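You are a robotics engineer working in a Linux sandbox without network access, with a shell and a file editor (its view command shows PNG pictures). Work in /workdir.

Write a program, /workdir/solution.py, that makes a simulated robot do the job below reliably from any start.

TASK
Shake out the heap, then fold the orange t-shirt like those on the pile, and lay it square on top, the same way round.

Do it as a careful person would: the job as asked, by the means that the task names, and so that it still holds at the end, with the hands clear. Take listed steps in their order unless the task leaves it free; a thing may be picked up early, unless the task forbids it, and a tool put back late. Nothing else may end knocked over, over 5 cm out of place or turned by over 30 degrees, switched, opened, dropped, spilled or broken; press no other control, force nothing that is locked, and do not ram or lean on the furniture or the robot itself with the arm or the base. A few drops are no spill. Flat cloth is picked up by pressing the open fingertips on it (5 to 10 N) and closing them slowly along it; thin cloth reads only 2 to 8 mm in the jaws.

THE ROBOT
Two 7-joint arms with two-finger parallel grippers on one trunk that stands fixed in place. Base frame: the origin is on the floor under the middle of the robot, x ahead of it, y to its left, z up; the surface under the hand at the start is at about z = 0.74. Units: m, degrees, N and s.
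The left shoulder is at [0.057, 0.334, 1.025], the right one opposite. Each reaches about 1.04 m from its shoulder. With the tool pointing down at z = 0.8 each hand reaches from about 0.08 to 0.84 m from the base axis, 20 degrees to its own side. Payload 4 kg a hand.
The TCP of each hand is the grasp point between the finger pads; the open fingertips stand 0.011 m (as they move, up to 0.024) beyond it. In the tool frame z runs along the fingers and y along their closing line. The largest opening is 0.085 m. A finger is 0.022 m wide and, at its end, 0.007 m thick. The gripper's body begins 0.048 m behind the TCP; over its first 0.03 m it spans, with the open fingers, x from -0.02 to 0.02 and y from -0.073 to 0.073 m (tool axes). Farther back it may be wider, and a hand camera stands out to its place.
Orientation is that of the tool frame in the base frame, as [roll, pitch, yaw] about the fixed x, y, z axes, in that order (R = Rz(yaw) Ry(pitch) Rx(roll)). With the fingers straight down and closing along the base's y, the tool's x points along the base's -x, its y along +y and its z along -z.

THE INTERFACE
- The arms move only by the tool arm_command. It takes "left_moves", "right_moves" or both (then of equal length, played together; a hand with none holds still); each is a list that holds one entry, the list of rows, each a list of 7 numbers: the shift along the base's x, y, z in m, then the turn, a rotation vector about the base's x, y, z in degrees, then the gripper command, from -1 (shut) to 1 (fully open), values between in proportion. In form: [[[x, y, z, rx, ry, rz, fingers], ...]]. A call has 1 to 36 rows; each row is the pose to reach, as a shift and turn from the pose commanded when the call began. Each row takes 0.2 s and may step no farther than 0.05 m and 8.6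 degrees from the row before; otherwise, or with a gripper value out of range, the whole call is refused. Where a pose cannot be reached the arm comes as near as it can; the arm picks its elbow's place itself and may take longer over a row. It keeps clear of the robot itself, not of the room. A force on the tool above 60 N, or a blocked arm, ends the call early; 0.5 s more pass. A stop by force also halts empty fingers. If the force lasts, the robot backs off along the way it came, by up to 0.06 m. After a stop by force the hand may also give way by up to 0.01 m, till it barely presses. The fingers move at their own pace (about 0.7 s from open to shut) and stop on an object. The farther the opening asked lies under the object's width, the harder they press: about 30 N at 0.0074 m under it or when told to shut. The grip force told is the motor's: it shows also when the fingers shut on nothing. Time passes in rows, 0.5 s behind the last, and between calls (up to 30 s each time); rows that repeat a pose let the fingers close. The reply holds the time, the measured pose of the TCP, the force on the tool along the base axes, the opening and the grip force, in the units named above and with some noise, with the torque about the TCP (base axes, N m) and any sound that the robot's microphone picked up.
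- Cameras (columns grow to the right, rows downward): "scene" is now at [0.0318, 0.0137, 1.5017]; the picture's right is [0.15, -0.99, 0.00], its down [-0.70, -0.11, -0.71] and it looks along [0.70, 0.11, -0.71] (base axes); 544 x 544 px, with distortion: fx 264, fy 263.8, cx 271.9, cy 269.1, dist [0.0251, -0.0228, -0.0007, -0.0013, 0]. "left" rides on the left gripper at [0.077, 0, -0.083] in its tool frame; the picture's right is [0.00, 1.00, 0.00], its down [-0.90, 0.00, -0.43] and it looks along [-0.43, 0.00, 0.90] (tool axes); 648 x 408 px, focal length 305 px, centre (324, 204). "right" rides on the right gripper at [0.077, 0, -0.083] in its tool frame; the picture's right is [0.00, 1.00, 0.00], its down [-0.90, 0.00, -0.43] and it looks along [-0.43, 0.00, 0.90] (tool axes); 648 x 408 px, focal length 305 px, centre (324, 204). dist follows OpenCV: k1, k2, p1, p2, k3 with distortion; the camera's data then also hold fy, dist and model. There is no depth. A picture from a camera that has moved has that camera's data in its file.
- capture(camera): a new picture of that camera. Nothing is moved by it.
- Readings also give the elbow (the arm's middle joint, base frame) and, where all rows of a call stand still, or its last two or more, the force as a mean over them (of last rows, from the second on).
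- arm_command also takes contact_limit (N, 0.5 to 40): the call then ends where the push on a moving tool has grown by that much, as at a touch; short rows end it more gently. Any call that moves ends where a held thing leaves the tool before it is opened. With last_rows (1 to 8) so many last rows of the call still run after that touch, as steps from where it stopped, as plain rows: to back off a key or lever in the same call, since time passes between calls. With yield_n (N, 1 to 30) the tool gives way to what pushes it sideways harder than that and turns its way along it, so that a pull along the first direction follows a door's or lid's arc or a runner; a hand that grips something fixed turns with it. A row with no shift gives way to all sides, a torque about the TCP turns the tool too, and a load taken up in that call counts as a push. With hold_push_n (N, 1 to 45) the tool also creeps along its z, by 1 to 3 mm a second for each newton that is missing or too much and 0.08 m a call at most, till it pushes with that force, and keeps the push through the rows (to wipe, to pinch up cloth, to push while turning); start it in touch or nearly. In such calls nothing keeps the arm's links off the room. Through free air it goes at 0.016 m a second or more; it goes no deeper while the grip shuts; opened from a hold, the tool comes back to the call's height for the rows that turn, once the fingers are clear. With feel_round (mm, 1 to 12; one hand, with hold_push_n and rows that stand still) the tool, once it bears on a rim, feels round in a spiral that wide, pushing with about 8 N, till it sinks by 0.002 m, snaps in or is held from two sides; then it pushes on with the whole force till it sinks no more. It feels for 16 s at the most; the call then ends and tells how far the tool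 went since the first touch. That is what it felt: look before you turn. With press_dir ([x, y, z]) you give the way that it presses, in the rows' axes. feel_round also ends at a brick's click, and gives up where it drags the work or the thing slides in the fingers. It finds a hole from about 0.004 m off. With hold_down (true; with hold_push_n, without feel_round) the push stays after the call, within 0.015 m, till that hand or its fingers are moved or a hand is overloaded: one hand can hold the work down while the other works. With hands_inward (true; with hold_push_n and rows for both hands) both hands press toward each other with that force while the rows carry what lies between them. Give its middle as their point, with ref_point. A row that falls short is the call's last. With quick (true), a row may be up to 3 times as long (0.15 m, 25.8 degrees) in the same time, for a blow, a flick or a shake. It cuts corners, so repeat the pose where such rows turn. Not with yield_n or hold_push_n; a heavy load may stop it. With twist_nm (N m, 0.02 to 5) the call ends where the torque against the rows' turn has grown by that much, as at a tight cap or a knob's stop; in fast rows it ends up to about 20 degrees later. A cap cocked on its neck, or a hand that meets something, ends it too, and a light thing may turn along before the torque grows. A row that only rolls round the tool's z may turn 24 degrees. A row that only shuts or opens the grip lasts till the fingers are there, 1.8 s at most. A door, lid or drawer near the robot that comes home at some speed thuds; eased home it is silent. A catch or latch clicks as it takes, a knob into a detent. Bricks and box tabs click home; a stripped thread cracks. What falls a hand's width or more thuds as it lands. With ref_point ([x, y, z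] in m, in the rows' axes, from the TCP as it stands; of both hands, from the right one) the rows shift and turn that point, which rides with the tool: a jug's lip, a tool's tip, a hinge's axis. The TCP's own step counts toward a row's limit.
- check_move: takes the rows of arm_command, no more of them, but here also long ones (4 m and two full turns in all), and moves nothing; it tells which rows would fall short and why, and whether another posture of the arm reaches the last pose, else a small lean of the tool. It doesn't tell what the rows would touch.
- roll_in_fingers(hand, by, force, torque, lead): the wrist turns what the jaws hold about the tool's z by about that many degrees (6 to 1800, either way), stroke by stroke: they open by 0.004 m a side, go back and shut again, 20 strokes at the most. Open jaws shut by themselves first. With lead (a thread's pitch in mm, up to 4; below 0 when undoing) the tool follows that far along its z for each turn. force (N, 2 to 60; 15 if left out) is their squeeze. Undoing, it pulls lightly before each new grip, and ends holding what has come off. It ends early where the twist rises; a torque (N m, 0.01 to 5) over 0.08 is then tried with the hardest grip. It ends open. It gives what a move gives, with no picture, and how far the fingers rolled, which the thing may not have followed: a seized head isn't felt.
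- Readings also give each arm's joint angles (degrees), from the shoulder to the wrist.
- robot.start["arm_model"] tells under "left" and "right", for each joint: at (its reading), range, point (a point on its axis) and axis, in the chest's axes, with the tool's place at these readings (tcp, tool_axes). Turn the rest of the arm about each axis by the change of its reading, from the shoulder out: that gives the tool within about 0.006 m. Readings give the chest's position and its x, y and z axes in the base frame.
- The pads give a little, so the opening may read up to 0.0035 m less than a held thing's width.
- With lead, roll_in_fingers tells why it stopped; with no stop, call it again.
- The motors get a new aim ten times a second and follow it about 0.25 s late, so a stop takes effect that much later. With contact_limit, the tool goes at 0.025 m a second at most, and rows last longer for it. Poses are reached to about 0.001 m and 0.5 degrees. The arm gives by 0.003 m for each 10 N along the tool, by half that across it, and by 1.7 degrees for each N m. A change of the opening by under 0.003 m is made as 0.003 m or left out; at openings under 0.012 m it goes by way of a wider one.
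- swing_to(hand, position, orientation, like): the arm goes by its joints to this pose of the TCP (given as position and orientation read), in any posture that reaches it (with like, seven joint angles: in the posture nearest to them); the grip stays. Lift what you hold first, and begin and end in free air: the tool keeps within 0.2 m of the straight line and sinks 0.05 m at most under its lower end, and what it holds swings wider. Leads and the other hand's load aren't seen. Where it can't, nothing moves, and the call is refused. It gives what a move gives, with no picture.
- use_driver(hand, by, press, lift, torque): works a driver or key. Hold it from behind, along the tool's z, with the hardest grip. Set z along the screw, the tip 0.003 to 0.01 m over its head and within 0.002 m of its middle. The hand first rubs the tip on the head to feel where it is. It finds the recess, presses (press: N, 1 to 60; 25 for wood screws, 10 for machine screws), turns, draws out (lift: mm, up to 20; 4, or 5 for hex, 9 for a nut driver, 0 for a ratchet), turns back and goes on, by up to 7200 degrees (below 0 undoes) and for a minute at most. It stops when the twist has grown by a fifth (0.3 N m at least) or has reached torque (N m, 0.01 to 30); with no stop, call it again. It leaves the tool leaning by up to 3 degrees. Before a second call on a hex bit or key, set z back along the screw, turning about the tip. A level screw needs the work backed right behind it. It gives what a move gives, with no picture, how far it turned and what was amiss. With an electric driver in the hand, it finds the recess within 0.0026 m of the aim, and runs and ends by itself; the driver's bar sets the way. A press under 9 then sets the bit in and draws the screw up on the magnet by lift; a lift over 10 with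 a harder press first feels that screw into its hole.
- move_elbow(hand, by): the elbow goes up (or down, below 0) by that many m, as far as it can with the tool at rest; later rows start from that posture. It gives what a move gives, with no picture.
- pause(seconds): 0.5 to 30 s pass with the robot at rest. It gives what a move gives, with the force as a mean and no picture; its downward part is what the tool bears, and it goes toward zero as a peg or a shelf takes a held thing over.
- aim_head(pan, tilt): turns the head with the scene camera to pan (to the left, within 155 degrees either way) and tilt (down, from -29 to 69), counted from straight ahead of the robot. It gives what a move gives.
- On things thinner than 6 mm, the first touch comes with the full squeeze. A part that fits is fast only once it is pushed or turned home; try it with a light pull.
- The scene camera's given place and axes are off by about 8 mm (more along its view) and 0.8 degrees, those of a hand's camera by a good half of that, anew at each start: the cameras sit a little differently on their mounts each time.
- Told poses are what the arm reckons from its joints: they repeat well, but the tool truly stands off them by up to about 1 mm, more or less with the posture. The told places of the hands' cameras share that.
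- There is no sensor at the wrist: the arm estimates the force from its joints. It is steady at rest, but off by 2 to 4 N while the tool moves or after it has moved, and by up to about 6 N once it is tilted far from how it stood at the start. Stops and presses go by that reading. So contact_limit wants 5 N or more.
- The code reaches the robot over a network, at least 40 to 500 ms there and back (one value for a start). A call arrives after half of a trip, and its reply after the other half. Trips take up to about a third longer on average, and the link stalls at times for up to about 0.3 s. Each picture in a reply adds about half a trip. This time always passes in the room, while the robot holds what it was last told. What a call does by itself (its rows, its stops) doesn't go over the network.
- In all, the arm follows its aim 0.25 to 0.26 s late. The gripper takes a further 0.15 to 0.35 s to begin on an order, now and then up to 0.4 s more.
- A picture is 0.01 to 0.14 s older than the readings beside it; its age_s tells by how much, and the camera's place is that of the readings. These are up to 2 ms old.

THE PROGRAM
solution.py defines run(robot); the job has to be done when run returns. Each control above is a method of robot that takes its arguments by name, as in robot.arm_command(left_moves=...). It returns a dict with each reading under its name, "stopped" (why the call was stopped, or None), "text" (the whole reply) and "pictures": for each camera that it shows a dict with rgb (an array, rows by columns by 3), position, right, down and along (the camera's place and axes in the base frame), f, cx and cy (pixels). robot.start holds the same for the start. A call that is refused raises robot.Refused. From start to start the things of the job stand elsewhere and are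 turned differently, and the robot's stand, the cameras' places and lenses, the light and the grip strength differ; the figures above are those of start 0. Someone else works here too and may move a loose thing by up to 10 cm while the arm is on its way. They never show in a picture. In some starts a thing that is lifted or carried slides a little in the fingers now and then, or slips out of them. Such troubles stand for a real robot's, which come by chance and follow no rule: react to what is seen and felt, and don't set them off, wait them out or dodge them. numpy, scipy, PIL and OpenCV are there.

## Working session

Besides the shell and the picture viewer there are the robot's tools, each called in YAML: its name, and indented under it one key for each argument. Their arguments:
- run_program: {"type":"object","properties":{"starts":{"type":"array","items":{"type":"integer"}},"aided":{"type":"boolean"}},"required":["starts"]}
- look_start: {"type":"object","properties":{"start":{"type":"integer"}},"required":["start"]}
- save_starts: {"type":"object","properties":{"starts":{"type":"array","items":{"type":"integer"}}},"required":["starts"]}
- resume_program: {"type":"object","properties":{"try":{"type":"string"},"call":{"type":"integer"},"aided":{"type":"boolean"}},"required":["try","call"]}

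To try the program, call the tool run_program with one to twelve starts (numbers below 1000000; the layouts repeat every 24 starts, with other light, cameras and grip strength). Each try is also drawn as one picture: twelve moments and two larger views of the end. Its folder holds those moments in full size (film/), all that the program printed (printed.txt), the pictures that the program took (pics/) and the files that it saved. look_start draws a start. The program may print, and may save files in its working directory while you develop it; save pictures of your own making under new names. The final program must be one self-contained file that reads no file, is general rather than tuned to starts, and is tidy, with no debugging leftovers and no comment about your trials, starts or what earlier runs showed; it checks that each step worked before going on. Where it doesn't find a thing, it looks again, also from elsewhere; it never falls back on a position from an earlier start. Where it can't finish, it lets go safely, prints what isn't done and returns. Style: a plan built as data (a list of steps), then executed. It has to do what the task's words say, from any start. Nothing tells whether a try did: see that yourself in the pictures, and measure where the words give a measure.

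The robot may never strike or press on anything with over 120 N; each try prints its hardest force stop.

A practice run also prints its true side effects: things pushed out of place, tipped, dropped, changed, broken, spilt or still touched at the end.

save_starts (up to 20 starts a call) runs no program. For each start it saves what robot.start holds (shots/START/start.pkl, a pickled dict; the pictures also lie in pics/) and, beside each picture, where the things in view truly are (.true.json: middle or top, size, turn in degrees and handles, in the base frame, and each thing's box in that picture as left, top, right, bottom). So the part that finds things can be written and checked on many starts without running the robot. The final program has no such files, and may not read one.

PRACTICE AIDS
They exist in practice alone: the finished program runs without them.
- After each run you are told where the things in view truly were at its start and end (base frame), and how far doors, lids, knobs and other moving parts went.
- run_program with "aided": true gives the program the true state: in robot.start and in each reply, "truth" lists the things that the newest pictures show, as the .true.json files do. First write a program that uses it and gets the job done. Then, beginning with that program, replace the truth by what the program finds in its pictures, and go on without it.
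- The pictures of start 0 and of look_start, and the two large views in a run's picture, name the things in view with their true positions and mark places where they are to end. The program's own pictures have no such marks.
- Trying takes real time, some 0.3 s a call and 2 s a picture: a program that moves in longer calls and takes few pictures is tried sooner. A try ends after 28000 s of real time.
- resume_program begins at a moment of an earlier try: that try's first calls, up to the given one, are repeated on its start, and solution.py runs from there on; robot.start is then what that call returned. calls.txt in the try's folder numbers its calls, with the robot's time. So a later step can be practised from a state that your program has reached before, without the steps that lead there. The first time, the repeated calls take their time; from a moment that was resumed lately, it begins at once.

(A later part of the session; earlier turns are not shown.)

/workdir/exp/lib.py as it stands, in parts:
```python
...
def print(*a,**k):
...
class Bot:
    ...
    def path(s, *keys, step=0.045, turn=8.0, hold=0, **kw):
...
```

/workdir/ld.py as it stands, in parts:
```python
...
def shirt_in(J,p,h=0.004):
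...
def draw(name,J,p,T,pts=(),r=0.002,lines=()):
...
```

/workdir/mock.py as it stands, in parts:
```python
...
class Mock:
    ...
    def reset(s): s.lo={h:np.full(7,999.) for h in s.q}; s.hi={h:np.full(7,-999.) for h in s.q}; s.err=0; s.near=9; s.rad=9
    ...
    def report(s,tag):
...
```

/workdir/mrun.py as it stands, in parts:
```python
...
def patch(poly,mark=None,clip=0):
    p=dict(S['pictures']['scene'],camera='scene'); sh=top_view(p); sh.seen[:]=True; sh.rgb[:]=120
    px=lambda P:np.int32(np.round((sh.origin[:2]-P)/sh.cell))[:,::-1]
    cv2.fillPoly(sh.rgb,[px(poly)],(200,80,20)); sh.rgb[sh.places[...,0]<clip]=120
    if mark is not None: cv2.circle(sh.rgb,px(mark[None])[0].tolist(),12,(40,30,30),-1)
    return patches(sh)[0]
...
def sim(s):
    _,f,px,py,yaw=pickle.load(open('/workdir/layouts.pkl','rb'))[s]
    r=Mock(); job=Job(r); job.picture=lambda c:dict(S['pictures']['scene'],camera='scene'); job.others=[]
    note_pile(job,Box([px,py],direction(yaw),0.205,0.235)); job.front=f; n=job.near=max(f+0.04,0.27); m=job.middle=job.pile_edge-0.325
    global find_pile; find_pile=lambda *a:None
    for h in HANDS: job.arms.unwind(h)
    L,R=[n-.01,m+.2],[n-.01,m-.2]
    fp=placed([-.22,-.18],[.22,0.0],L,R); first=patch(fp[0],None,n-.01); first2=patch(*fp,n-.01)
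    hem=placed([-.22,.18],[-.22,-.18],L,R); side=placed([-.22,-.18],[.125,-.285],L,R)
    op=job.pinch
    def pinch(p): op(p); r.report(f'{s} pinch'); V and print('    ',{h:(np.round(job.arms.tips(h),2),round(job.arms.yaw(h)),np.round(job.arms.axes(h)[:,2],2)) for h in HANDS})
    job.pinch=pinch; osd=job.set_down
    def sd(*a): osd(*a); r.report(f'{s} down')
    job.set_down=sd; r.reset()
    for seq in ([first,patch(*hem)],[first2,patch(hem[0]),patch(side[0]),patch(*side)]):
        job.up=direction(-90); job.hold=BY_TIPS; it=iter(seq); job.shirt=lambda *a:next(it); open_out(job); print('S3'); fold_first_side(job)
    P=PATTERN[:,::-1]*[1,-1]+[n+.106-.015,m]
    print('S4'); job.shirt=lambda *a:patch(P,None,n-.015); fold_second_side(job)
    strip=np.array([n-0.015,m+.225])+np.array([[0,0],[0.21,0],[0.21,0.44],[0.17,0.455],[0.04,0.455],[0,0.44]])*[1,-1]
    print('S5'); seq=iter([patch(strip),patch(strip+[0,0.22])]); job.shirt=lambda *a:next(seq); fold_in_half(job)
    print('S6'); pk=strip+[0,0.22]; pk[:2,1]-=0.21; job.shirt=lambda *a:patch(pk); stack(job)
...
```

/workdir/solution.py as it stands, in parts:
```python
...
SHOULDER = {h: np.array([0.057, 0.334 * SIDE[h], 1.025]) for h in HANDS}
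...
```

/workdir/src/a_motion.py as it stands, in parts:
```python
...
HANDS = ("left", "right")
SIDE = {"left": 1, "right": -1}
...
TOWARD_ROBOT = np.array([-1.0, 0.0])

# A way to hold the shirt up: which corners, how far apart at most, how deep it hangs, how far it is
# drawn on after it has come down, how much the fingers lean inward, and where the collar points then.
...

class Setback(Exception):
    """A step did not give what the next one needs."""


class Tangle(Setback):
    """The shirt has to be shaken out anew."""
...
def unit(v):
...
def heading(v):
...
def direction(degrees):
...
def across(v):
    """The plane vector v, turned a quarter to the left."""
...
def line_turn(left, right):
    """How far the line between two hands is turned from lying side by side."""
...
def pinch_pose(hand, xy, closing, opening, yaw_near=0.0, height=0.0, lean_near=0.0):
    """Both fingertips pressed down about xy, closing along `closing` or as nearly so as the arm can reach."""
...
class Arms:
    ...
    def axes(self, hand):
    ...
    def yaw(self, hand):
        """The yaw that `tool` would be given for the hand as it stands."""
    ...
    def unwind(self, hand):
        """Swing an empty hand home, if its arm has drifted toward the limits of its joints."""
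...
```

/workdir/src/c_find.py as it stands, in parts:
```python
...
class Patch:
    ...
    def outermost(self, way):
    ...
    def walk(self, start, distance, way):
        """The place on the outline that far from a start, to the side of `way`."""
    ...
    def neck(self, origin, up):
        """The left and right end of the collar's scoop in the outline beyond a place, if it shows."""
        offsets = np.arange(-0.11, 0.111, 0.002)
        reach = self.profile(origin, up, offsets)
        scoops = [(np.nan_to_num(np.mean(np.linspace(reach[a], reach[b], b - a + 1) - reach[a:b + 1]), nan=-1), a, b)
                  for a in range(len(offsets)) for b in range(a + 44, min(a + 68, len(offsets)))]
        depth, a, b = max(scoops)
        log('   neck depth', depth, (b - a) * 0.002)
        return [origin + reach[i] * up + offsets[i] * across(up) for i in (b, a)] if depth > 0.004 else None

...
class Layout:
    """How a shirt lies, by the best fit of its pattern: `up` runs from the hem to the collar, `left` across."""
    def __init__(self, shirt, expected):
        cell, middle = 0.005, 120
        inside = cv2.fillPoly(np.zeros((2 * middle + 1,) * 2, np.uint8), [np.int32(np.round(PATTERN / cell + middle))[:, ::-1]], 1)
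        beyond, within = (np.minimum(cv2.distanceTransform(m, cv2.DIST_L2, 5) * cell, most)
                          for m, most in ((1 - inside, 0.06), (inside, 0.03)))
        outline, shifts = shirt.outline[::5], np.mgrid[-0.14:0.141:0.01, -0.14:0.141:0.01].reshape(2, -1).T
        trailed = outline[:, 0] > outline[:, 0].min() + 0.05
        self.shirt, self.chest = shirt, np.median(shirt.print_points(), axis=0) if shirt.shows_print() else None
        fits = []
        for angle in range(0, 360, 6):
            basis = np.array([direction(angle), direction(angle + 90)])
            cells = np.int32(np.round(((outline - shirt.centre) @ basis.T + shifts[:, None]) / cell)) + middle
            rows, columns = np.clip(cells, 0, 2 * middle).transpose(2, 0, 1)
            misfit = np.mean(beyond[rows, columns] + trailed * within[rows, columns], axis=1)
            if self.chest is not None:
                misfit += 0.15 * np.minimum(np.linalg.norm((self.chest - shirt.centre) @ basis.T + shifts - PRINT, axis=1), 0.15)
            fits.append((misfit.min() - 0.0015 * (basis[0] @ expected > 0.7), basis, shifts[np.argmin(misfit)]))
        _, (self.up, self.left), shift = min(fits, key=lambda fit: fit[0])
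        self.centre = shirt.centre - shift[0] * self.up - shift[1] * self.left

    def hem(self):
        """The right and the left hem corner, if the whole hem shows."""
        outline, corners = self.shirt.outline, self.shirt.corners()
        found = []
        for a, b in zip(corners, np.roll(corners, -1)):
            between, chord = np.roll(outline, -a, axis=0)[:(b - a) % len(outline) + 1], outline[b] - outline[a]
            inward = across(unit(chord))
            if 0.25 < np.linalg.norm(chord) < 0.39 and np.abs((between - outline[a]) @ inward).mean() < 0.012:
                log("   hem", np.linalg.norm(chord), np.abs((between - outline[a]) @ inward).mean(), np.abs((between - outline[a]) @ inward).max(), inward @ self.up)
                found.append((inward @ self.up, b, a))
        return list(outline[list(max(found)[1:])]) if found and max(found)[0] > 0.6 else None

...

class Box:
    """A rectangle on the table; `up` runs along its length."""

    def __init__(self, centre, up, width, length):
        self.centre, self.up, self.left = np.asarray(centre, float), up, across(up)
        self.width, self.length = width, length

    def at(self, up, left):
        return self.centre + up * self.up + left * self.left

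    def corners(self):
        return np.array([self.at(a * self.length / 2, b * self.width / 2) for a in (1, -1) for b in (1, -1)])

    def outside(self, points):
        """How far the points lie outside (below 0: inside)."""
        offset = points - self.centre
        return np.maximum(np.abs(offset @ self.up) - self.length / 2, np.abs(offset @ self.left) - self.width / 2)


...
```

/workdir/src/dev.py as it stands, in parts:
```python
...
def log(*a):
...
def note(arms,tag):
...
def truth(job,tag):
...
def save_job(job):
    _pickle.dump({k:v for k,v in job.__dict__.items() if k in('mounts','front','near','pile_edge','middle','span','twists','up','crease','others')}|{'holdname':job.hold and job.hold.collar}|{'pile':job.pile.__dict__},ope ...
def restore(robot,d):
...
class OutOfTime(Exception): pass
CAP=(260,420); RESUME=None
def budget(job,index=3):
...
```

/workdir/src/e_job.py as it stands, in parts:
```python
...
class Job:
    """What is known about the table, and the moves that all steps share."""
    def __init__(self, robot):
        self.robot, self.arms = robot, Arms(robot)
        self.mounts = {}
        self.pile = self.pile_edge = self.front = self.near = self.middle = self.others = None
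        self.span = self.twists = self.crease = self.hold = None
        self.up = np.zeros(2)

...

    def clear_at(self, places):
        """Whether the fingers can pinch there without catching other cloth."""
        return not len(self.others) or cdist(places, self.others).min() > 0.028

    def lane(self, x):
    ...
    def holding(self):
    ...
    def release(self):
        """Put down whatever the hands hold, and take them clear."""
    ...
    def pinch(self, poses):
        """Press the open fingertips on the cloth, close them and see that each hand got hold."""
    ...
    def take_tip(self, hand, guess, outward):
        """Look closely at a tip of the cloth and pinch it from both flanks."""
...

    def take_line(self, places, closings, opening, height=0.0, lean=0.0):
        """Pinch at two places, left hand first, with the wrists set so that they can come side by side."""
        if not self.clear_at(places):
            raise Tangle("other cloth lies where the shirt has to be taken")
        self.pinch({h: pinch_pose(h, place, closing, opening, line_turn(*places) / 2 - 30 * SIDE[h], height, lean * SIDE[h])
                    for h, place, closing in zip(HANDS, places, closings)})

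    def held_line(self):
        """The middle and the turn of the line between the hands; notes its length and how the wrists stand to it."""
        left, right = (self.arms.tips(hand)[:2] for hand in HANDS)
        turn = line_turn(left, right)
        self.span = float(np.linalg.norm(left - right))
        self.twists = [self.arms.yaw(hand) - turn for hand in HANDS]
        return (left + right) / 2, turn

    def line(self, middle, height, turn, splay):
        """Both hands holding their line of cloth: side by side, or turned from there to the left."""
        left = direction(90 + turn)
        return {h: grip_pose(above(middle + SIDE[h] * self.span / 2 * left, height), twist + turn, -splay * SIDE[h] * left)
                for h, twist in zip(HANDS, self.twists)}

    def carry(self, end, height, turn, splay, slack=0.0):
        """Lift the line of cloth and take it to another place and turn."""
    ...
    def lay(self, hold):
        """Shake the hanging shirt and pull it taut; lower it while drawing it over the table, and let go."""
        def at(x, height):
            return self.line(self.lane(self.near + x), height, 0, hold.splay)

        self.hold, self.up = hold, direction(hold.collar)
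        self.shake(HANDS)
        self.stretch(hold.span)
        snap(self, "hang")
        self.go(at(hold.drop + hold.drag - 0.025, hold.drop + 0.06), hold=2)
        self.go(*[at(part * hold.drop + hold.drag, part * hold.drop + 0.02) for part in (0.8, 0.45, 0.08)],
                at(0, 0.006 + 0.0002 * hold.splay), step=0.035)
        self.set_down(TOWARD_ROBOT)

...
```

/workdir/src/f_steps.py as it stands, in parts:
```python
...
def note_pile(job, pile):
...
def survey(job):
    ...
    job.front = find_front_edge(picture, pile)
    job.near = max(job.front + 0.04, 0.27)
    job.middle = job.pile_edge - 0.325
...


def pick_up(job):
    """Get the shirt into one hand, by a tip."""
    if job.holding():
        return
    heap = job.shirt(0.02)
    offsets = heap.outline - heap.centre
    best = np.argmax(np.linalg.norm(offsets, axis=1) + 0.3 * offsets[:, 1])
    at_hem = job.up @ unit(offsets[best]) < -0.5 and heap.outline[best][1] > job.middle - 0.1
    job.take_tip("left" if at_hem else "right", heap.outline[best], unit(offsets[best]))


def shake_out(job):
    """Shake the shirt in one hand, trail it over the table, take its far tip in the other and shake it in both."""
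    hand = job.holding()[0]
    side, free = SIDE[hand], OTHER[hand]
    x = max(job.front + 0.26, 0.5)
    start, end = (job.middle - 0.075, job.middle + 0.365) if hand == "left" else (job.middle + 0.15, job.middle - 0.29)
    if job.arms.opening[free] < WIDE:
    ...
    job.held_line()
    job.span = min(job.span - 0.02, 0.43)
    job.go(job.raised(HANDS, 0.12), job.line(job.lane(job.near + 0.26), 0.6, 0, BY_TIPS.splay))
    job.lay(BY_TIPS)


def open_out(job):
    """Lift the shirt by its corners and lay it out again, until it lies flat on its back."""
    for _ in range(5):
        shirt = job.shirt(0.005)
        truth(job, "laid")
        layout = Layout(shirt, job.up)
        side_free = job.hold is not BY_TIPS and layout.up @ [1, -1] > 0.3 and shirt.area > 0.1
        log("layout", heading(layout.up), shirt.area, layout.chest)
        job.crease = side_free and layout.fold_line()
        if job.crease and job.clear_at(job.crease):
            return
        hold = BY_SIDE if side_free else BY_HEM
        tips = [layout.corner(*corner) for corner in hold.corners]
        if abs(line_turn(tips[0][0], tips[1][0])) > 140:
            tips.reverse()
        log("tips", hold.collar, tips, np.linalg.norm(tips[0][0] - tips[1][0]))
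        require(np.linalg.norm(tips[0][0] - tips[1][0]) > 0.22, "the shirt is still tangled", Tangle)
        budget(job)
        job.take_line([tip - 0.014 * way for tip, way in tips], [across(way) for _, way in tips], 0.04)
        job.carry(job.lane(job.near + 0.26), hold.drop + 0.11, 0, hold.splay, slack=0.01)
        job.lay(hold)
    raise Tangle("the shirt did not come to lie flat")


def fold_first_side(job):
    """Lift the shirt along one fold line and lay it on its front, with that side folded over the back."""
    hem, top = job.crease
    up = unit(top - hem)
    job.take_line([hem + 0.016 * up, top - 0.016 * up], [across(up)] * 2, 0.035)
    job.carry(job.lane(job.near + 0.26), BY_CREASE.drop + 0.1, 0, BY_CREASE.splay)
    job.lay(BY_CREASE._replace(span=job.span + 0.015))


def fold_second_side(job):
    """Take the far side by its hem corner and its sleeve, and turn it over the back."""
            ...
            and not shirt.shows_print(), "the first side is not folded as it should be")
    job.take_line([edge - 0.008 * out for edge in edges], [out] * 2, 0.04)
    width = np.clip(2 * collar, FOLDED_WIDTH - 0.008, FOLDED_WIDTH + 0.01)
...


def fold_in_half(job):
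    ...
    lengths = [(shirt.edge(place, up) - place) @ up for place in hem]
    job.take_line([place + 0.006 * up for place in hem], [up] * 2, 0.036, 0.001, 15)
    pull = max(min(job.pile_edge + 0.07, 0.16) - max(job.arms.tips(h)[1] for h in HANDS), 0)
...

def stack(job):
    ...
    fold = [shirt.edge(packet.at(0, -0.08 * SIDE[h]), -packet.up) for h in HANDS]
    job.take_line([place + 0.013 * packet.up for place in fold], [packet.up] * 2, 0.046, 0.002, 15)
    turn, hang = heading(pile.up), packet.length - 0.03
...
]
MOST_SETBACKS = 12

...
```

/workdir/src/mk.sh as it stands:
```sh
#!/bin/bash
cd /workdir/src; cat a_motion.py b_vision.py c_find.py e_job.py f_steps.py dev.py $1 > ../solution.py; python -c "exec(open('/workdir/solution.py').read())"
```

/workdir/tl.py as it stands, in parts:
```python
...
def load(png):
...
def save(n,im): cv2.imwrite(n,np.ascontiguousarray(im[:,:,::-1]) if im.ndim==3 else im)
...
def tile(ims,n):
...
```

View /workdir/view/a.png

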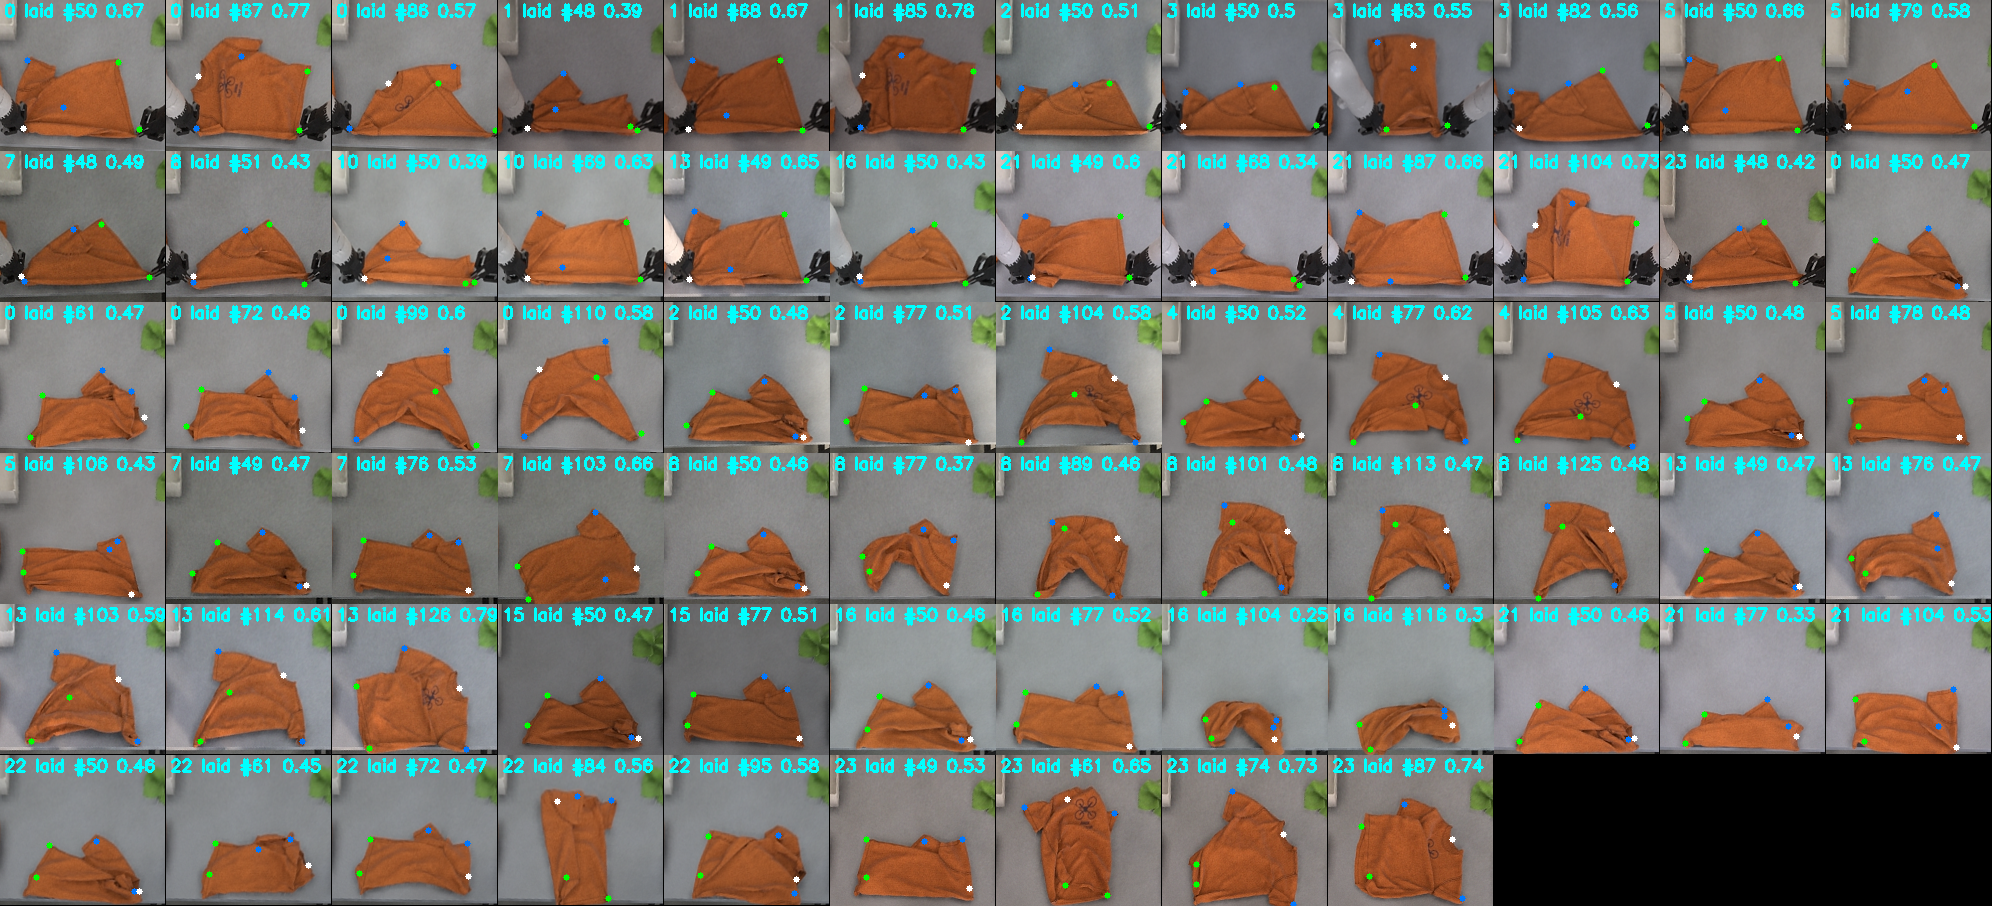

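```bash
cd /workdir/src; mkdir -p old3; cp *.py old3/; python - <<'Q'
import re
def sub(f,a,b):
    s=open(f).read(); assert s.count(a)==1,(f,a,s.count(a)); open(f,'w').write(s.replace(a,b))
def between(f,a,b,new):
    s=open(f).read(); i=s.index(a); j=s.index(b,i); open(f,'w').write(s[:i]+new+s[j:])

between('a_motion.py','# A way to hold','class Setback','''# A way to hold the shirt up: how far apart at most, how deep it hangs, how far it is drawn on after it
# has come down, how much the fingers lean inward, and where the collar points then.
Hold = namedtuple("Hold", "span drop drag splay collar")
BY_TIPS = Hold(0.46, 0.38, 0.06, 20, -90)
BY_HEM = Hold(0.32, 0.43, 0.075, 15, 0)
BY_SIDE = Hold(0.4, 0.465, 0.05, 10, -90)
BY_CREASE = Hold(0.44, 0.37, 0.04, 0, -90)

# The left side of a laid shirt: its hem corner and end of the neck, the seam's way and mean bend,
# and how far the neck lies from the corner along the seam and in from it.
Seam = namedtuple("Seam", "corner neck up bend length inset")


''')
between('c_find.py','    def hem(self):','class Box:','''    def grip(self, corner):
        """Where and which way to close the fingers, to take a corner from both flanks."""
        tip, way = self.shirt.tip(corner, unit(corner - self.centre), 0.003)
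        return tip - 0.014 * way, across(way)

    def hem(self):
        """Grips at both hem corners, if the whole hem shows."""
        outline, corners = self.shirt.outline, self.shirt.corners()
        found = []
        for a, b in zip(corners, np.roll(corners, -1)):
            chord = outline[b] - outline[a]
            inward = across(unit(chord))
            bulge = np.abs((np.roll(outline, -a, axis=0)[:(b - a) % len(outline) + 1] - outline[a]) @ inward)
            if 0.24 < np.linalg.norm(chord) < 0.39 and bulge.mean() < 0.012 and inward @ self.up > 0.6:
                log("   hem", np.linalg.norm(chord), bulge.mean(), bulge.max(), inward @ self.up)
                found.append((inward @ self.up, b, a))
        if not found:
            return None
        ends = outline[list(max(found)[1:])]
        return [self.grip(corner) for corner in (ends if abs(line_turn(*ends)) < 140 else ends[::-1])]

    def find_seam(self):
        corners = self.shirt.outline[self.shirt.corners()]
        if self.shirt.area < 0.097 or self.up @ [1, -1] < 0.3 or not len(corners):
            return None
        neck = self.shirt.neck(self.centre if self.chest is None else self.chest, self.up)
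        if neck is None:
            return None
        corner = corners[np.argmax(corners @ (self.left - self.up))]
        seam = np.array([self.shirt.walk(corner, distance, self.up + self.left) for distance in np.linspace(0.03, 0.18, 11)])
        up = unit(seam[-1] - seam[0])
        return Seam(corner, neck[0], up, np.abs((seam - corner) @ across(up)).mean(),
                    (neck[0] - corner) @ up, (corner - neck[0]) @ across(up))

    def side(self):
        """Grips at the left hem corner and the left shoulder, if that side lies open."""
        seam = self.seam
        if not (seam and 0.34 < seam.length < 0.51 and 0.05 < seam.inset < 0.27 and seam.bend < 0.032):
            return None
        shoulder = self.shirt.walk(seam.neck, 0.11, self.left)
        up = unit(shoulder - seam.corner)
        return [self.grip(seam.corner), (shoulder - 0.016 * up, across(up))]

    def crease(self):
        """Grips at both ends of the left fold line, if the shirt lies on its back with that side flat."""
        seam = self.seam
        if not (seam and self.chest is not None and 0.43 < seam.length < 0.51 and abs(seam.inset - 0.12) < 0.03
                and abs((seam.corner - self.chest) @ across(seam.up) - 0.175) < 0.03 and seam.bend < 0.008):
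            return None
        hem = self.shirt.walk(seam.corner, 0.071, -seam.up - across(seam.up))
        top = self.shirt.walk(seam.neck, 0.048, across(seam.up))
        up = unit(top - hem)
        return [(hem + 0.016 * up, across(up)), (top - 0.016 * up, across(up))]


''')
sub('c_find.py','''shift[1] * self.left

''','''shift[1] * self.left
        self.seam = self.find_seam()

''')
sub('c_find.py',"        log('   neck depth', depth, (b - a) * 0.002)\n",'')
sub('e_job.py','''        self.span = self.twists = self.crease = self.hold = None
        self.up = np.zeros(2)''','''        self.span = self.twists = self.crease = None
        self.up, self.lays = np.zeros(2), []''')
sub('e_job.py','''    def clear_at(self, places):
        """Whether the fingers can pinch there without catching other cloth."""
        return not len(self.others) or cdist(places, self.others).min() > 0.028''','''    def clear_at(self, grips):
        """Whether the fingers can pinch there without catching other cloth."""
        return not len(self.others) or cdist([place for place, _ in grips], self.others).min() > 0.028''')
between('e_job.py','    def take_line(','    def held_line','''    def take_line(self, grips, opening, height=0.0, lean=0.0):
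        """Pinch at two places, left hand first, with the wrists set so that they can come side by side."""
        if not self.clear_at(grips):
            raise Tangle("other cloth lies where the shirt has to be taken")
        turn = line_turn(grips[0][0], grips[1][0])
        self.pinch({h: pinch_pose(h, place, closing, opening, turn / 2 - 30 * SIDE[h], height, lean * SIDE[h])
                    for h, (place, closing) in zip(HANDS, grips)})

''')
sub('e_job.py','self.twists = [self.arms.yaw(hand) - turn for hand in HANDS]','self.twists = {hand: self.arms.yaw(hand) - turn for hand in HANDS}')
sub('e_job.py','for h, twist in zip(HANDS, self.twists)}','for h, twist in self.twists.items()}')
sub('e_job.py','        self.hold, self.up = hold, direction(hold.collar)\n','        self.lays.append(hold)\n        self.up = direction(hold.collar)\n')
sub('f_steps.py','job.near = max(job.front + 0.04, 0.27)','job.near = max(job.front + 0.055, 0.27)')
between('f_steps.py','def pick_up(job):','def shake_out','''def pick_up(job):
    """Get the shirt into one hand: the heap by its outermost tip, a laid shirt by the tip that hung free."""
    if job.holding():
        return
    if job.lays:
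        shirt = job.shirt(0.006)
        layout = Layout(shirt, job.up)
        tip = shirt.outermost(-TOWARD_ROBOT)
        hand = "left" if (tip - layout.centre) @ layout.up < 0 and tip[1] > job.middle - 0.22 else "right"
    else:
        shirt = job.shirt(0.02)
        offsets = shirt.outline - shirt.centre
        tip, hand = shirt.outline[np.argmax(np.linalg.norm(offsets, axis=1) + 0.3 * offsets[:, 1])], "left"
    job.take_tip(hand, tip, unit(tip - shirt.centre))


''')
sub('f_steps.py','''    job.span = min(job.span - 0.02, 0.43)
''','''    job.span, job.twists[hand] = min(job.span - 0.02, 0.44), 25 * side
''')
sub('f_steps.py','    job.lay(BY_TIPS)\n','    job.lay(BY_TIPS if job.lays else BY_TIPS._replace(collar=90))\n')
between('f_steps.py','def open_out(job):','def fold_second_side','''def open_out(job):
    """Lift the shirt by the best edge that shows and lay it out again, until it lies flat on its back."""
    for _ in range(MOST_LAYS):
        layout = Layout(job.shirt(0.005), job.up)
        truth(job, "laid")
        log("layout", heading(layout.up), layout.shirt.area, layout.chest)
        if layout.seam: log("   seam", *layout.seam[3:], heading(layout.seam.up), layout.chest is not None and (layout.seam.corner - layout.chest) @ across(layout.seam.up))
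        job.crease = layout.crease()
        if job.crease and job.clear_at(job.crease):
            return
        budget(job)
        for hold, grips in ((BY_SIDE, layout.side()), (BY_HEM, layout.hem())):
            if grips and job.clear_at(grips) and job.lays[-3:] != [hold] * 3:
                log("tips", hold.collar, grips, np.linalg.norm(grips[0][0] - grips[1][0]))
                job.take_line(grips, 0.04)
                job.carry(job.lane(job.near + 0.26), hold.drop + 0.11, 0, hold.splay, slack=0.01)
                job.lay(hold)
                break
        else:
            note(job.arms, "== #0 retrail")
            pick_up(job)
            shake_out(job)
    raise Tangle("the shirt did not come to lie flat")


def fold_first_side(job):
    """Lift the shirt along one fold line and lay it on its front, with that side folded over the back."""
    job.take_line(job.crease, 0.035)
    job.carry(job.lane(job.near + 0.26), BY_CREASE.drop + 0.1, 0, BY_CREASE.splay)
    job.lay(BY_CREASE._replace(span=job.span + 0.015))


''')
sub('f_steps.py','job.take_line([edge - 0.008 * out for edge in edges], [out] * 2, 0.04)','job.take_line([(edge - 0.008 * out, out) for edge in edges], 0.04)')
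sub('f_steps.py','job.take_line([place + 0.006 * up for place in hem], [up] * 2, 0.036, 0.001, 15)','job.take_line([(place + 0.006 * up, up) for place in hem], 0.036, 0.001, 15)')
sub('f_steps.py','job.take_line([place + 0.013 * packet.up for place in fold], [packet.up] * 2, 0.046, 0.002, 15)','job.take_line([(place + 0.013 * packet.up, packet.up) for place in fold], 0.046, 0.002, 15)')
sub('f_steps.py','MOST_SETBACKS = 12','MOST_LAYS, MOST_SETBACKS = 8, 12')
sub('dev.py',"|{'holdname':job.hold and job.hold.collar}","|{'lays':[tuple(h) for h in job.lays]}")
sub('dev.py','CAP=(260,420)','CAP=(300,460)')
Q
./mk.sh t2.py; cd ..; cat > /tmp/v6.py <<'Q'
import sys,time; sys.path.insert(0,'/workdir')
import ld
from ld import *
out=[]; ld.log=lambda *a:out.append(' '.join(f'{x:.3f}' if isinstance(x,float) else str(x) for x in a))
D=sum([pickle.load(open(f,'rb')) for f in sys.argv[1].split(',')],[]); ims=[]; r=float(sys.argv[3]) if len(sys.argv)>3 else 0.004
for d in D[eval('slice('+(sys.argv[2] if len(sys.argv)>2 else 'None')+')')]:
    T=d['T']; H=np.array(T['own_corners'][:2])[:,:2]; ta=heading(np.array(T['neck'][:2])-H.mean(0))
    s=shirt_in(d['J'],d['p']); L=Layout(s,direction(90*round(ta/90))); out.clear()
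    g,n=next(((g,n) for g,n in ((L.crease(),'CREASE'),(L.side(),'SIDE'),(L.hem(),'HEM')) if g),(None,''))
    if len(sys.argv)>4: print(d['n'],f'a{s.area:.3f} up{heading(L.up):.0f}/{ta:.0f}',n,L.seam and np.round(L.seam[3:],3),*out)
    tip=s.outermost(-TOWARD_ROBOT)
    if not g: n='T'+('L' if (tip-L.centre)@L.up<0 else 'R')
    ims.append(draw(d['n'][1:]+n,d['J'],d['p'],None,[] if g else [tip],r,[[p for p,_ in g]]+[[p-0.02*c,p+0.02*c] for p,c in g] if g else []))
save('/workdir/view/a.png',tile(ims,int(2000/(0.66/r))))
Q
time python /tmp/v6.py /tmp/D.pkl,/tmp/D16.pkl 20,138
```

```text
real	0m15.084s
user	0m14.804s
sys	0m0.856s
```

View /workdir/view/a.png

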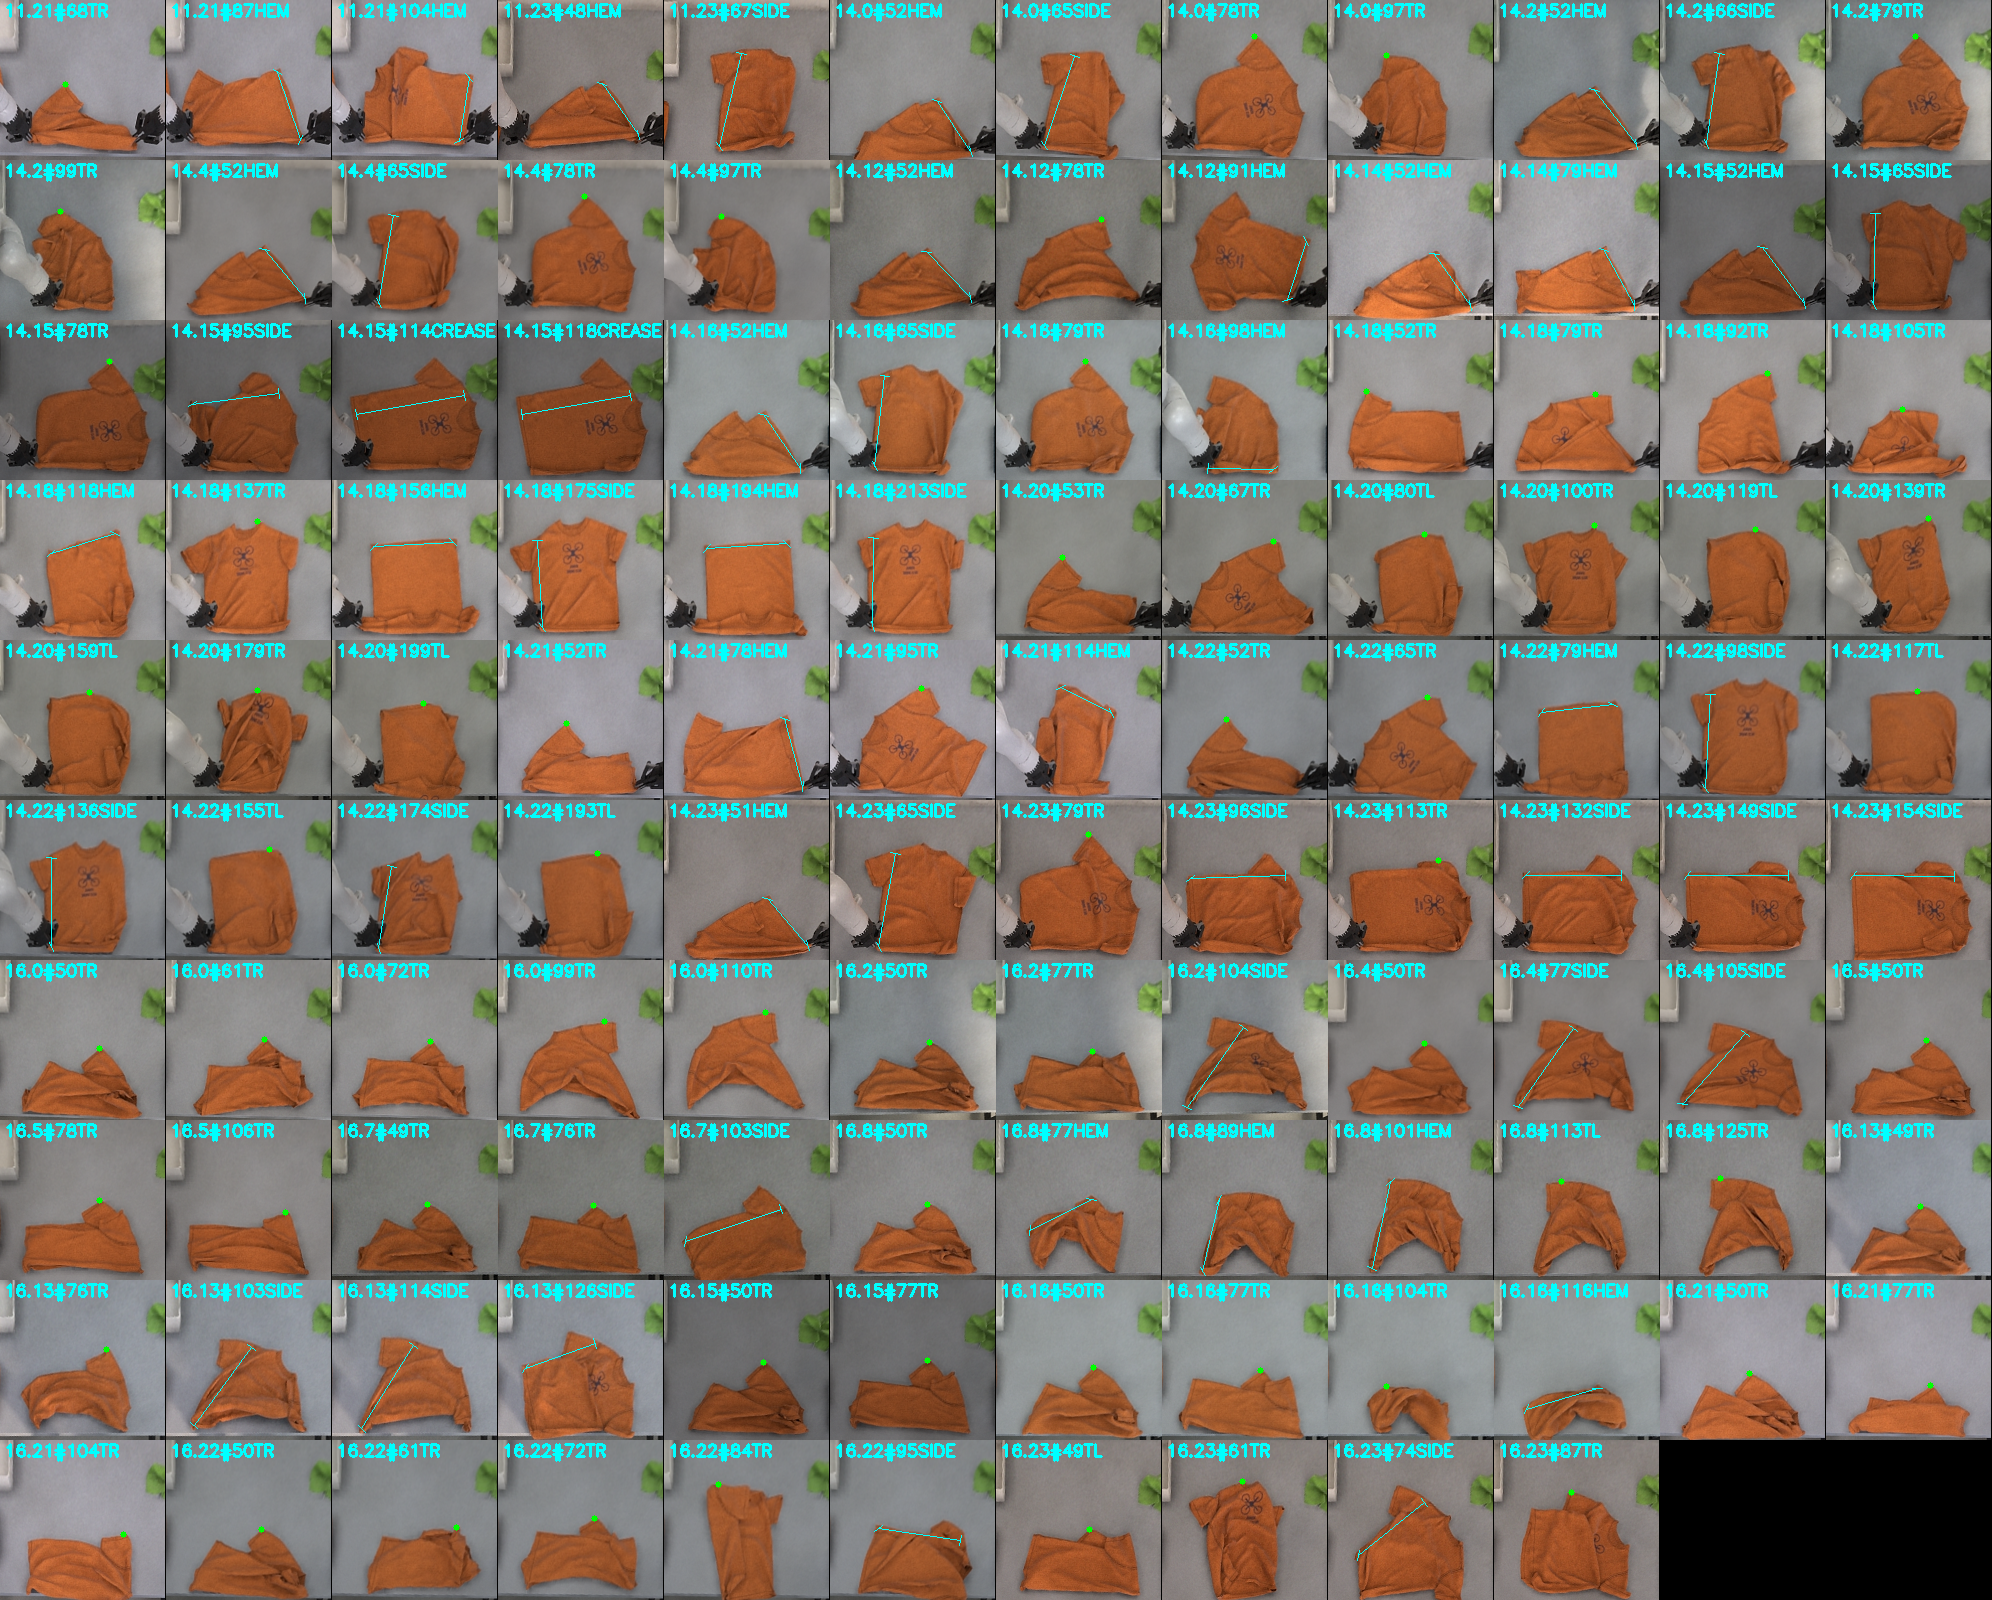

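```bash
cd /workdir; cat > /tmp/v7.py <<'Q'
exec(open('/workdir/mrun.py').read().split('def sim')[0])
def sim(s):
    _,f,px,py,yaw=pickle.load(open('/workdir/layouts.pkl','rb'))[s]
    r=Mock(); job=Job(r); job.picture=lambda c:dict(S['pictures']['scene'],camera='scene'); job.others=[]
    note_pile(job,Box([px,py],direction(yaw),0.205,0.235)); job.front=f; n=job.near=max(f+0.055,0.27); m=job.middle=job.pile_edge-0.325
    for h in HANDS: job.arms.unwind(h)
    r.reset(); P=lambda x,y:np.array([n+x,m+y]); d=direction
    for name,hold,g in (('hemA',BY_HEM,[(P(.21,-.06),d(90)),(P(0.0,-.23),d(20))]),('hemB',BY_HEM,[(P(.3,-.17),d(45)),(P(0.0,-.23),d(-45))]),
                   ('sideH',BY_SIDE,[(P(0,.15),d(45)),(P(0.38,.1),d(90))]),('sideD',BY_SIDE,[(P(0,.22),d(20)),(P(0.34,-.02),d(55))]),
                   ('sideS',BY_SIDE,[(P(0.32,.2),d(-45)),(P(0.35,-.18),d(0))]),('crease',BY_CREASE,[(P(0.26,.2),d(0)),(P(0.28,-.23),d(0))])):
        try:
            job.take_line(g,0.04); V and print({h:(round(job.arms.yaw(h)),np.round(job.arms.axes(h)[:,2],2)) for h in HANDS})
            job.carry(job.lane(job.near + 0.26), hold.drop + 0.11, 0, hold.splay, slack=0.01); job.lay(hold); r.report(f'{s} {name}')
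        except Setback as e: print(s,name,'SETBACK',e); job.release(); r.reset()
    for hand,tip in (('left',P(.21,-.06)),('right',P(.3,.2)),('right',P(.45,-.1))):
        try:
            job.pinch({hand: pinch_pose(hand, tip, d(90), 0.04, heading(tip - SHOULDER[hand][:2]))})
            tp=patch(np.array([max(f+.26,.5),m])+np.array([[0,.15],[.06,0],[0,-.15],[-.06,0]])); job.shirt=lambda *a:tp; shake_out(job); r.report(f'{s} trail{hand}')
        except Setback as e: print(s,hand,'SETBACK',e); job.release(); r.reset()
for s in eval(sys.argv[1]): sim(s)
Q
python - <<'Q'
import pickle,numpy as np
for s,f,px,py,yaw in pickle.load(open('/workdir/layouts.pkl','rb')): print(s,round(f,2),round(px,2),round(py,2),round(yaw),end=' | ')
Q
echo; time python /tmp/v7.py '[8,21,16,5]'
```

```text
0 0.3 0.51 0.34 11 | 1 0.25 0.44 0.19 5 | 2 0.24 0.46 0.22 -13 | 3 0.2 0.43 0.31 5 | 4 0.19 0.43 0.26 2 | 5 0.21 0.43 0.35 0 | 6 0.31 0.53 0.32 -4 | 7 0.29 0.46 0.19 -4 | 8 0.3 0.52 0.37 13 | 9 0.24 0.43 0.35 -10 | 10 0.32 0.54 0.28 9 | 11 0.28 0.51 0.34 -8 | 12 0.25 0.46 0.31 -3 | 13 0.33 0.49 0.19 -7 | 14 0.28 0.47 0.22 0 | 15 0.21 0.44 0.26 11 | 16 0.26 0.5 0.15 3 | 17 0.33 0.52 0.23 -8 | 18 0.24 0.45 0.27 -5 | 19 0.3 0.54 0.21 4 | 20 0.29 0.49 0.27 2 | 21 0.35 0.57 0.34 6 | 22 0.34 0.55 0.28 -4 | 23 0.2 0.39 0.22 -7 | 
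8 hemA     err  0 near0.149 rad0.29 L -56:32 23:74 -79:-28 35:134 17:43 6:93 -118:-17 | R -73:-10 20:54 -89:-20 34:139 14:62 15:101 -118:-17
8 hemB     err  0 near0.125 rad0.30 L -56:31 35:82 -97:-43 34:134 36:71 16:100 -138:-9 | R -66:-16 44:87 -119:-73 34:139 46:83 57:111 -41:106
8 sideH    err  0 near0.167 rad0.25 L -55:-1 42:89 -121:-74 35:135 53:93 67:115 -65:98 | R -63:18 30:80 -101:-53 33:139 33:70 26:104 -154:-30
8 sideD    err  0 near0.219 rad0.25 L -55:-6 43:91 -123:-86 35:135 58:95 76:117 -40:96 | R -61:4 39:87 -119:-91 33:139 52:89 78:111 -30:104
8 sideS    err  0 near0.228 rad0.32 L -51:-2 37:80 -114:-74 34:135 54:83 54:115 -153:-41 | R -63:-14 38:84 -112:-84 33:139 48:81 70:111 -26:68
8 crease   err  0 near0.226 rad0.27 L -55:2 34:71 -86:-61 34:131 32:70 47:107 -14:60 | R -61:-14 42:80 -105:-81 35:140 46:81 71:112 -25:64
8 trailleft err  0 near0.189 rad0.32 L -58:32 26:75 -81:-33 34:140 13:45 1:91 -94:-19 | R -73:-22 39:83 -117:-74 33:138 42:78 60:104 -69:76
8 trailright err  0 near0.221 rad0.29 L -63:-1 37:72 -106:-59 34:139 39:90 43:97 -77:66 | R -78:29 28:78 -94:-53 34:138 29:63 28:98 -93:-25
8 trailright err  0 near0.292 rad0.29 L -62:-1 38:73 -108:-60 34:139 41:90 46:97 -78:66 | R -76:16 31:80 -103:-63 34:138 39:72 42:99 -96:-29
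21 hemA    err  0 near0.137 rad0.31 L -56:35 30:75 -79:-35 34:125 22:49 16:89 -119:-16 | R -62:-17 23:57 -82:-24 33:133 15:53 21:100 -109:-16
21 hemB    err  0 near0.120 rad0.32 L -56:30 39:84 -97:-55 33:124 42:74 30:100 -129:-7 | R -65:-18 42:82 -110:-68 33:134 41:81 50:109 -28:110
21 sideH   err  0 near0.128 rad0.29 L -56:-2 43:87 -115:-76 34:125 54:93 62:114 -57:99 | R -62:17 30:78 -95:-51 33:133 32:70 28:99 -137:-26
21 sideD   err  0 near0.208 rad0.29 L -55:-3 44:88 -117:-83 35:125 56:94 63:114 -34:96 | R -62:6 40:86 -112:-84 33:133 49:89 66:104 -27:108
21 sideS   err  0 near0.226 rad0.34 L -53:6 38:81 -109:-69 34:125 53:77 52:111 -142:-39 | R -63:-9 39:84 -106:-79 34:133 44:79 63:102 -23:70
21 crease  err  0 near0.226 rad0.32 L -53:5 33:75 -79:-61 34:121 31:66 51:101 -12:59 | R -60:-16 42:80 -98:-77 34:133 42:78 67:109 -21:66
21 trailleft err  0 near0.184 rad0.31 L -56:34 29:76 -78:-40 34:132 18:50 11:95 -95:-17 | R -73:-20 40:79 -110:-66 32:130 38:72 58:96 -59:81
21 trailright err  0 near0.241 rad0.33 L -60:4 39:75 -102:-57 34:132 39:81 42:88 -71:69 | R -74:28 27:77 -87:-47 33:130 27:65 32:94 -89:-22
21 trailright err  0 near0.293 rad0.33 L -60:4 39:75 -102:-57 34:132 39:82 43:88 -71:69 | R -74:12 31:79 -96:-58 33:130 38:71 41:97 -92:-25
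16 hemA    err  0 near0.110 rad0.23 L -56:58 29:78 -88:-31 34:112 29:70 25:94 -146:-16 | R -101:-33 25:53 -83:-23 35:134 11:51 20:100 -78:-14
16 hemB SETBACK the cloth lies out of reach
16 sideH   err  0 near0.129 rad0.22 L -56:30 41:74 -102:-64 35:116 46:83 60:109 -64:85 | R -99:-2 22:73 -80:-45 33:133 16:52 30:102 -88:-19
16 sideD   err  0 near0.200 rad0.22 L -56:19 41:76 -105:-70 35:116 48:85 61:111 -45:82 | R -99:-23 36:82 -108:-70 33:132 35:80 72:111 -16:111
16 sideS   err  0 near0.217 rad0.23 L -54:28 36:79 -107:-57 34:113 48:70 45:108 -154:-37 | R -101:-36 32:76 -100:-62 33:133 29:69 58:106 -10:86
16 crease  err  0 near0.195 rad0.22 L -52:23 47:86 -114:-89 34:111 58:88 87:113 -46:41 | R -100:-31 29:70 -92:-58 34:137 26:77 50:107 -8:85
   near 29 24 [ 0.52 -0.34  0.94] [ 0.5  -0.45  1.03] [ 0.52 -0.36  1.06]
16 trailleft err  0 near-0.005 rad0.23 L -56:58 29:78 -87:-25 34:126 25:70 4:97 -123:-16 | R -82:-23 15:47 -59:-19 34:122 -15:35 36:96 -99:-7
16 trailright err  0 near0.237 rad0.21 L -58:29 39:79 -101:-57 34:125 44:92 43:93 -86:51 | R -94:7 9:64 -59:-37 33:122 -3:40 39:99 -63:10
16 trailright err  0 near0.237 rad0.21 L -58:29 40:79 -103:-59 34:125 45:93 45:95 -87:50 | R -96:-3 10:75 -63:-39 34:122 -1:40 40:100 -64:7
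5 hemA     err  0 near0.157 rad0.22 L -53:31 13:67 -66:-20 34:140 4:43 -1:99 -125:-12 | R -59:-12 -12:45 -62:-31 34:140 -27:28 16:95 -80:-2
5 hemB     err  0 near0.112 rad0.23 L -58:38 19:78 -85:-19 34:140 16:56 -2:101 -120:-12 | R -108:-10 17:58 -126:-34 34:140 19:68 31:101 -29:105
5 sideH    err  0 near0.211 rad0.17 L -57:13 30:80 -121:-57 34:140 41:88 44:113 -74:95 | R -51:21 6:74 -60:-29 36:139 -8:41 20:99 -114:-9
5 sideD    err  0 near0.219 rad0.18 L -56:-2 40:88 -129:-80 35:140 51:91 69:117 -57:92 | R -65:-4 26:75 -105:-60 36:139 26:68 40:104 -9:93
5 sideS    err  0 near0.228 rad0.25 L -51:-5 34:77 -123:-76 34:140 51:88 56:117 -170:-42 | R -65:-20 25:68 -103:-60 36:139 26:62 39:100 -10:69
5 crease   err  0 near0.226 rad0.19 L -60:6 31:66 -97:-60 36:140 31:77 41:107 -36:56 | R -62:-15 27:64 -90:-62 34:140 28:65 46:107 -10:66
5 trailleft err  0 near0.177 rad0.27 L -58:31 23:69 -84:-38 35:139 11:50 11:100 -99:-20 | R -77:-20 25:67 -115:-54 34:139 28:66 40:104 -57:74
5 trailright err  0 near0.208 rad0.23 L -61:1 34:70 -111:-60 35:139 39:79 46:106 -84:59 | R -70:30 12:73 -73:-38 35:140 -12:44 21:97 -88:-9
5 trailright err  0 near0.292 rad0.23 L -60:-1 35:72 -114:-65 35:139 43:81 52:107 -87:58 | R -67:21 10:72 -66:-36 35:140 -16:43 20:96 -87:-7
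real	0m10.406s
user	0m10.422s
sys	0m0.200s
```

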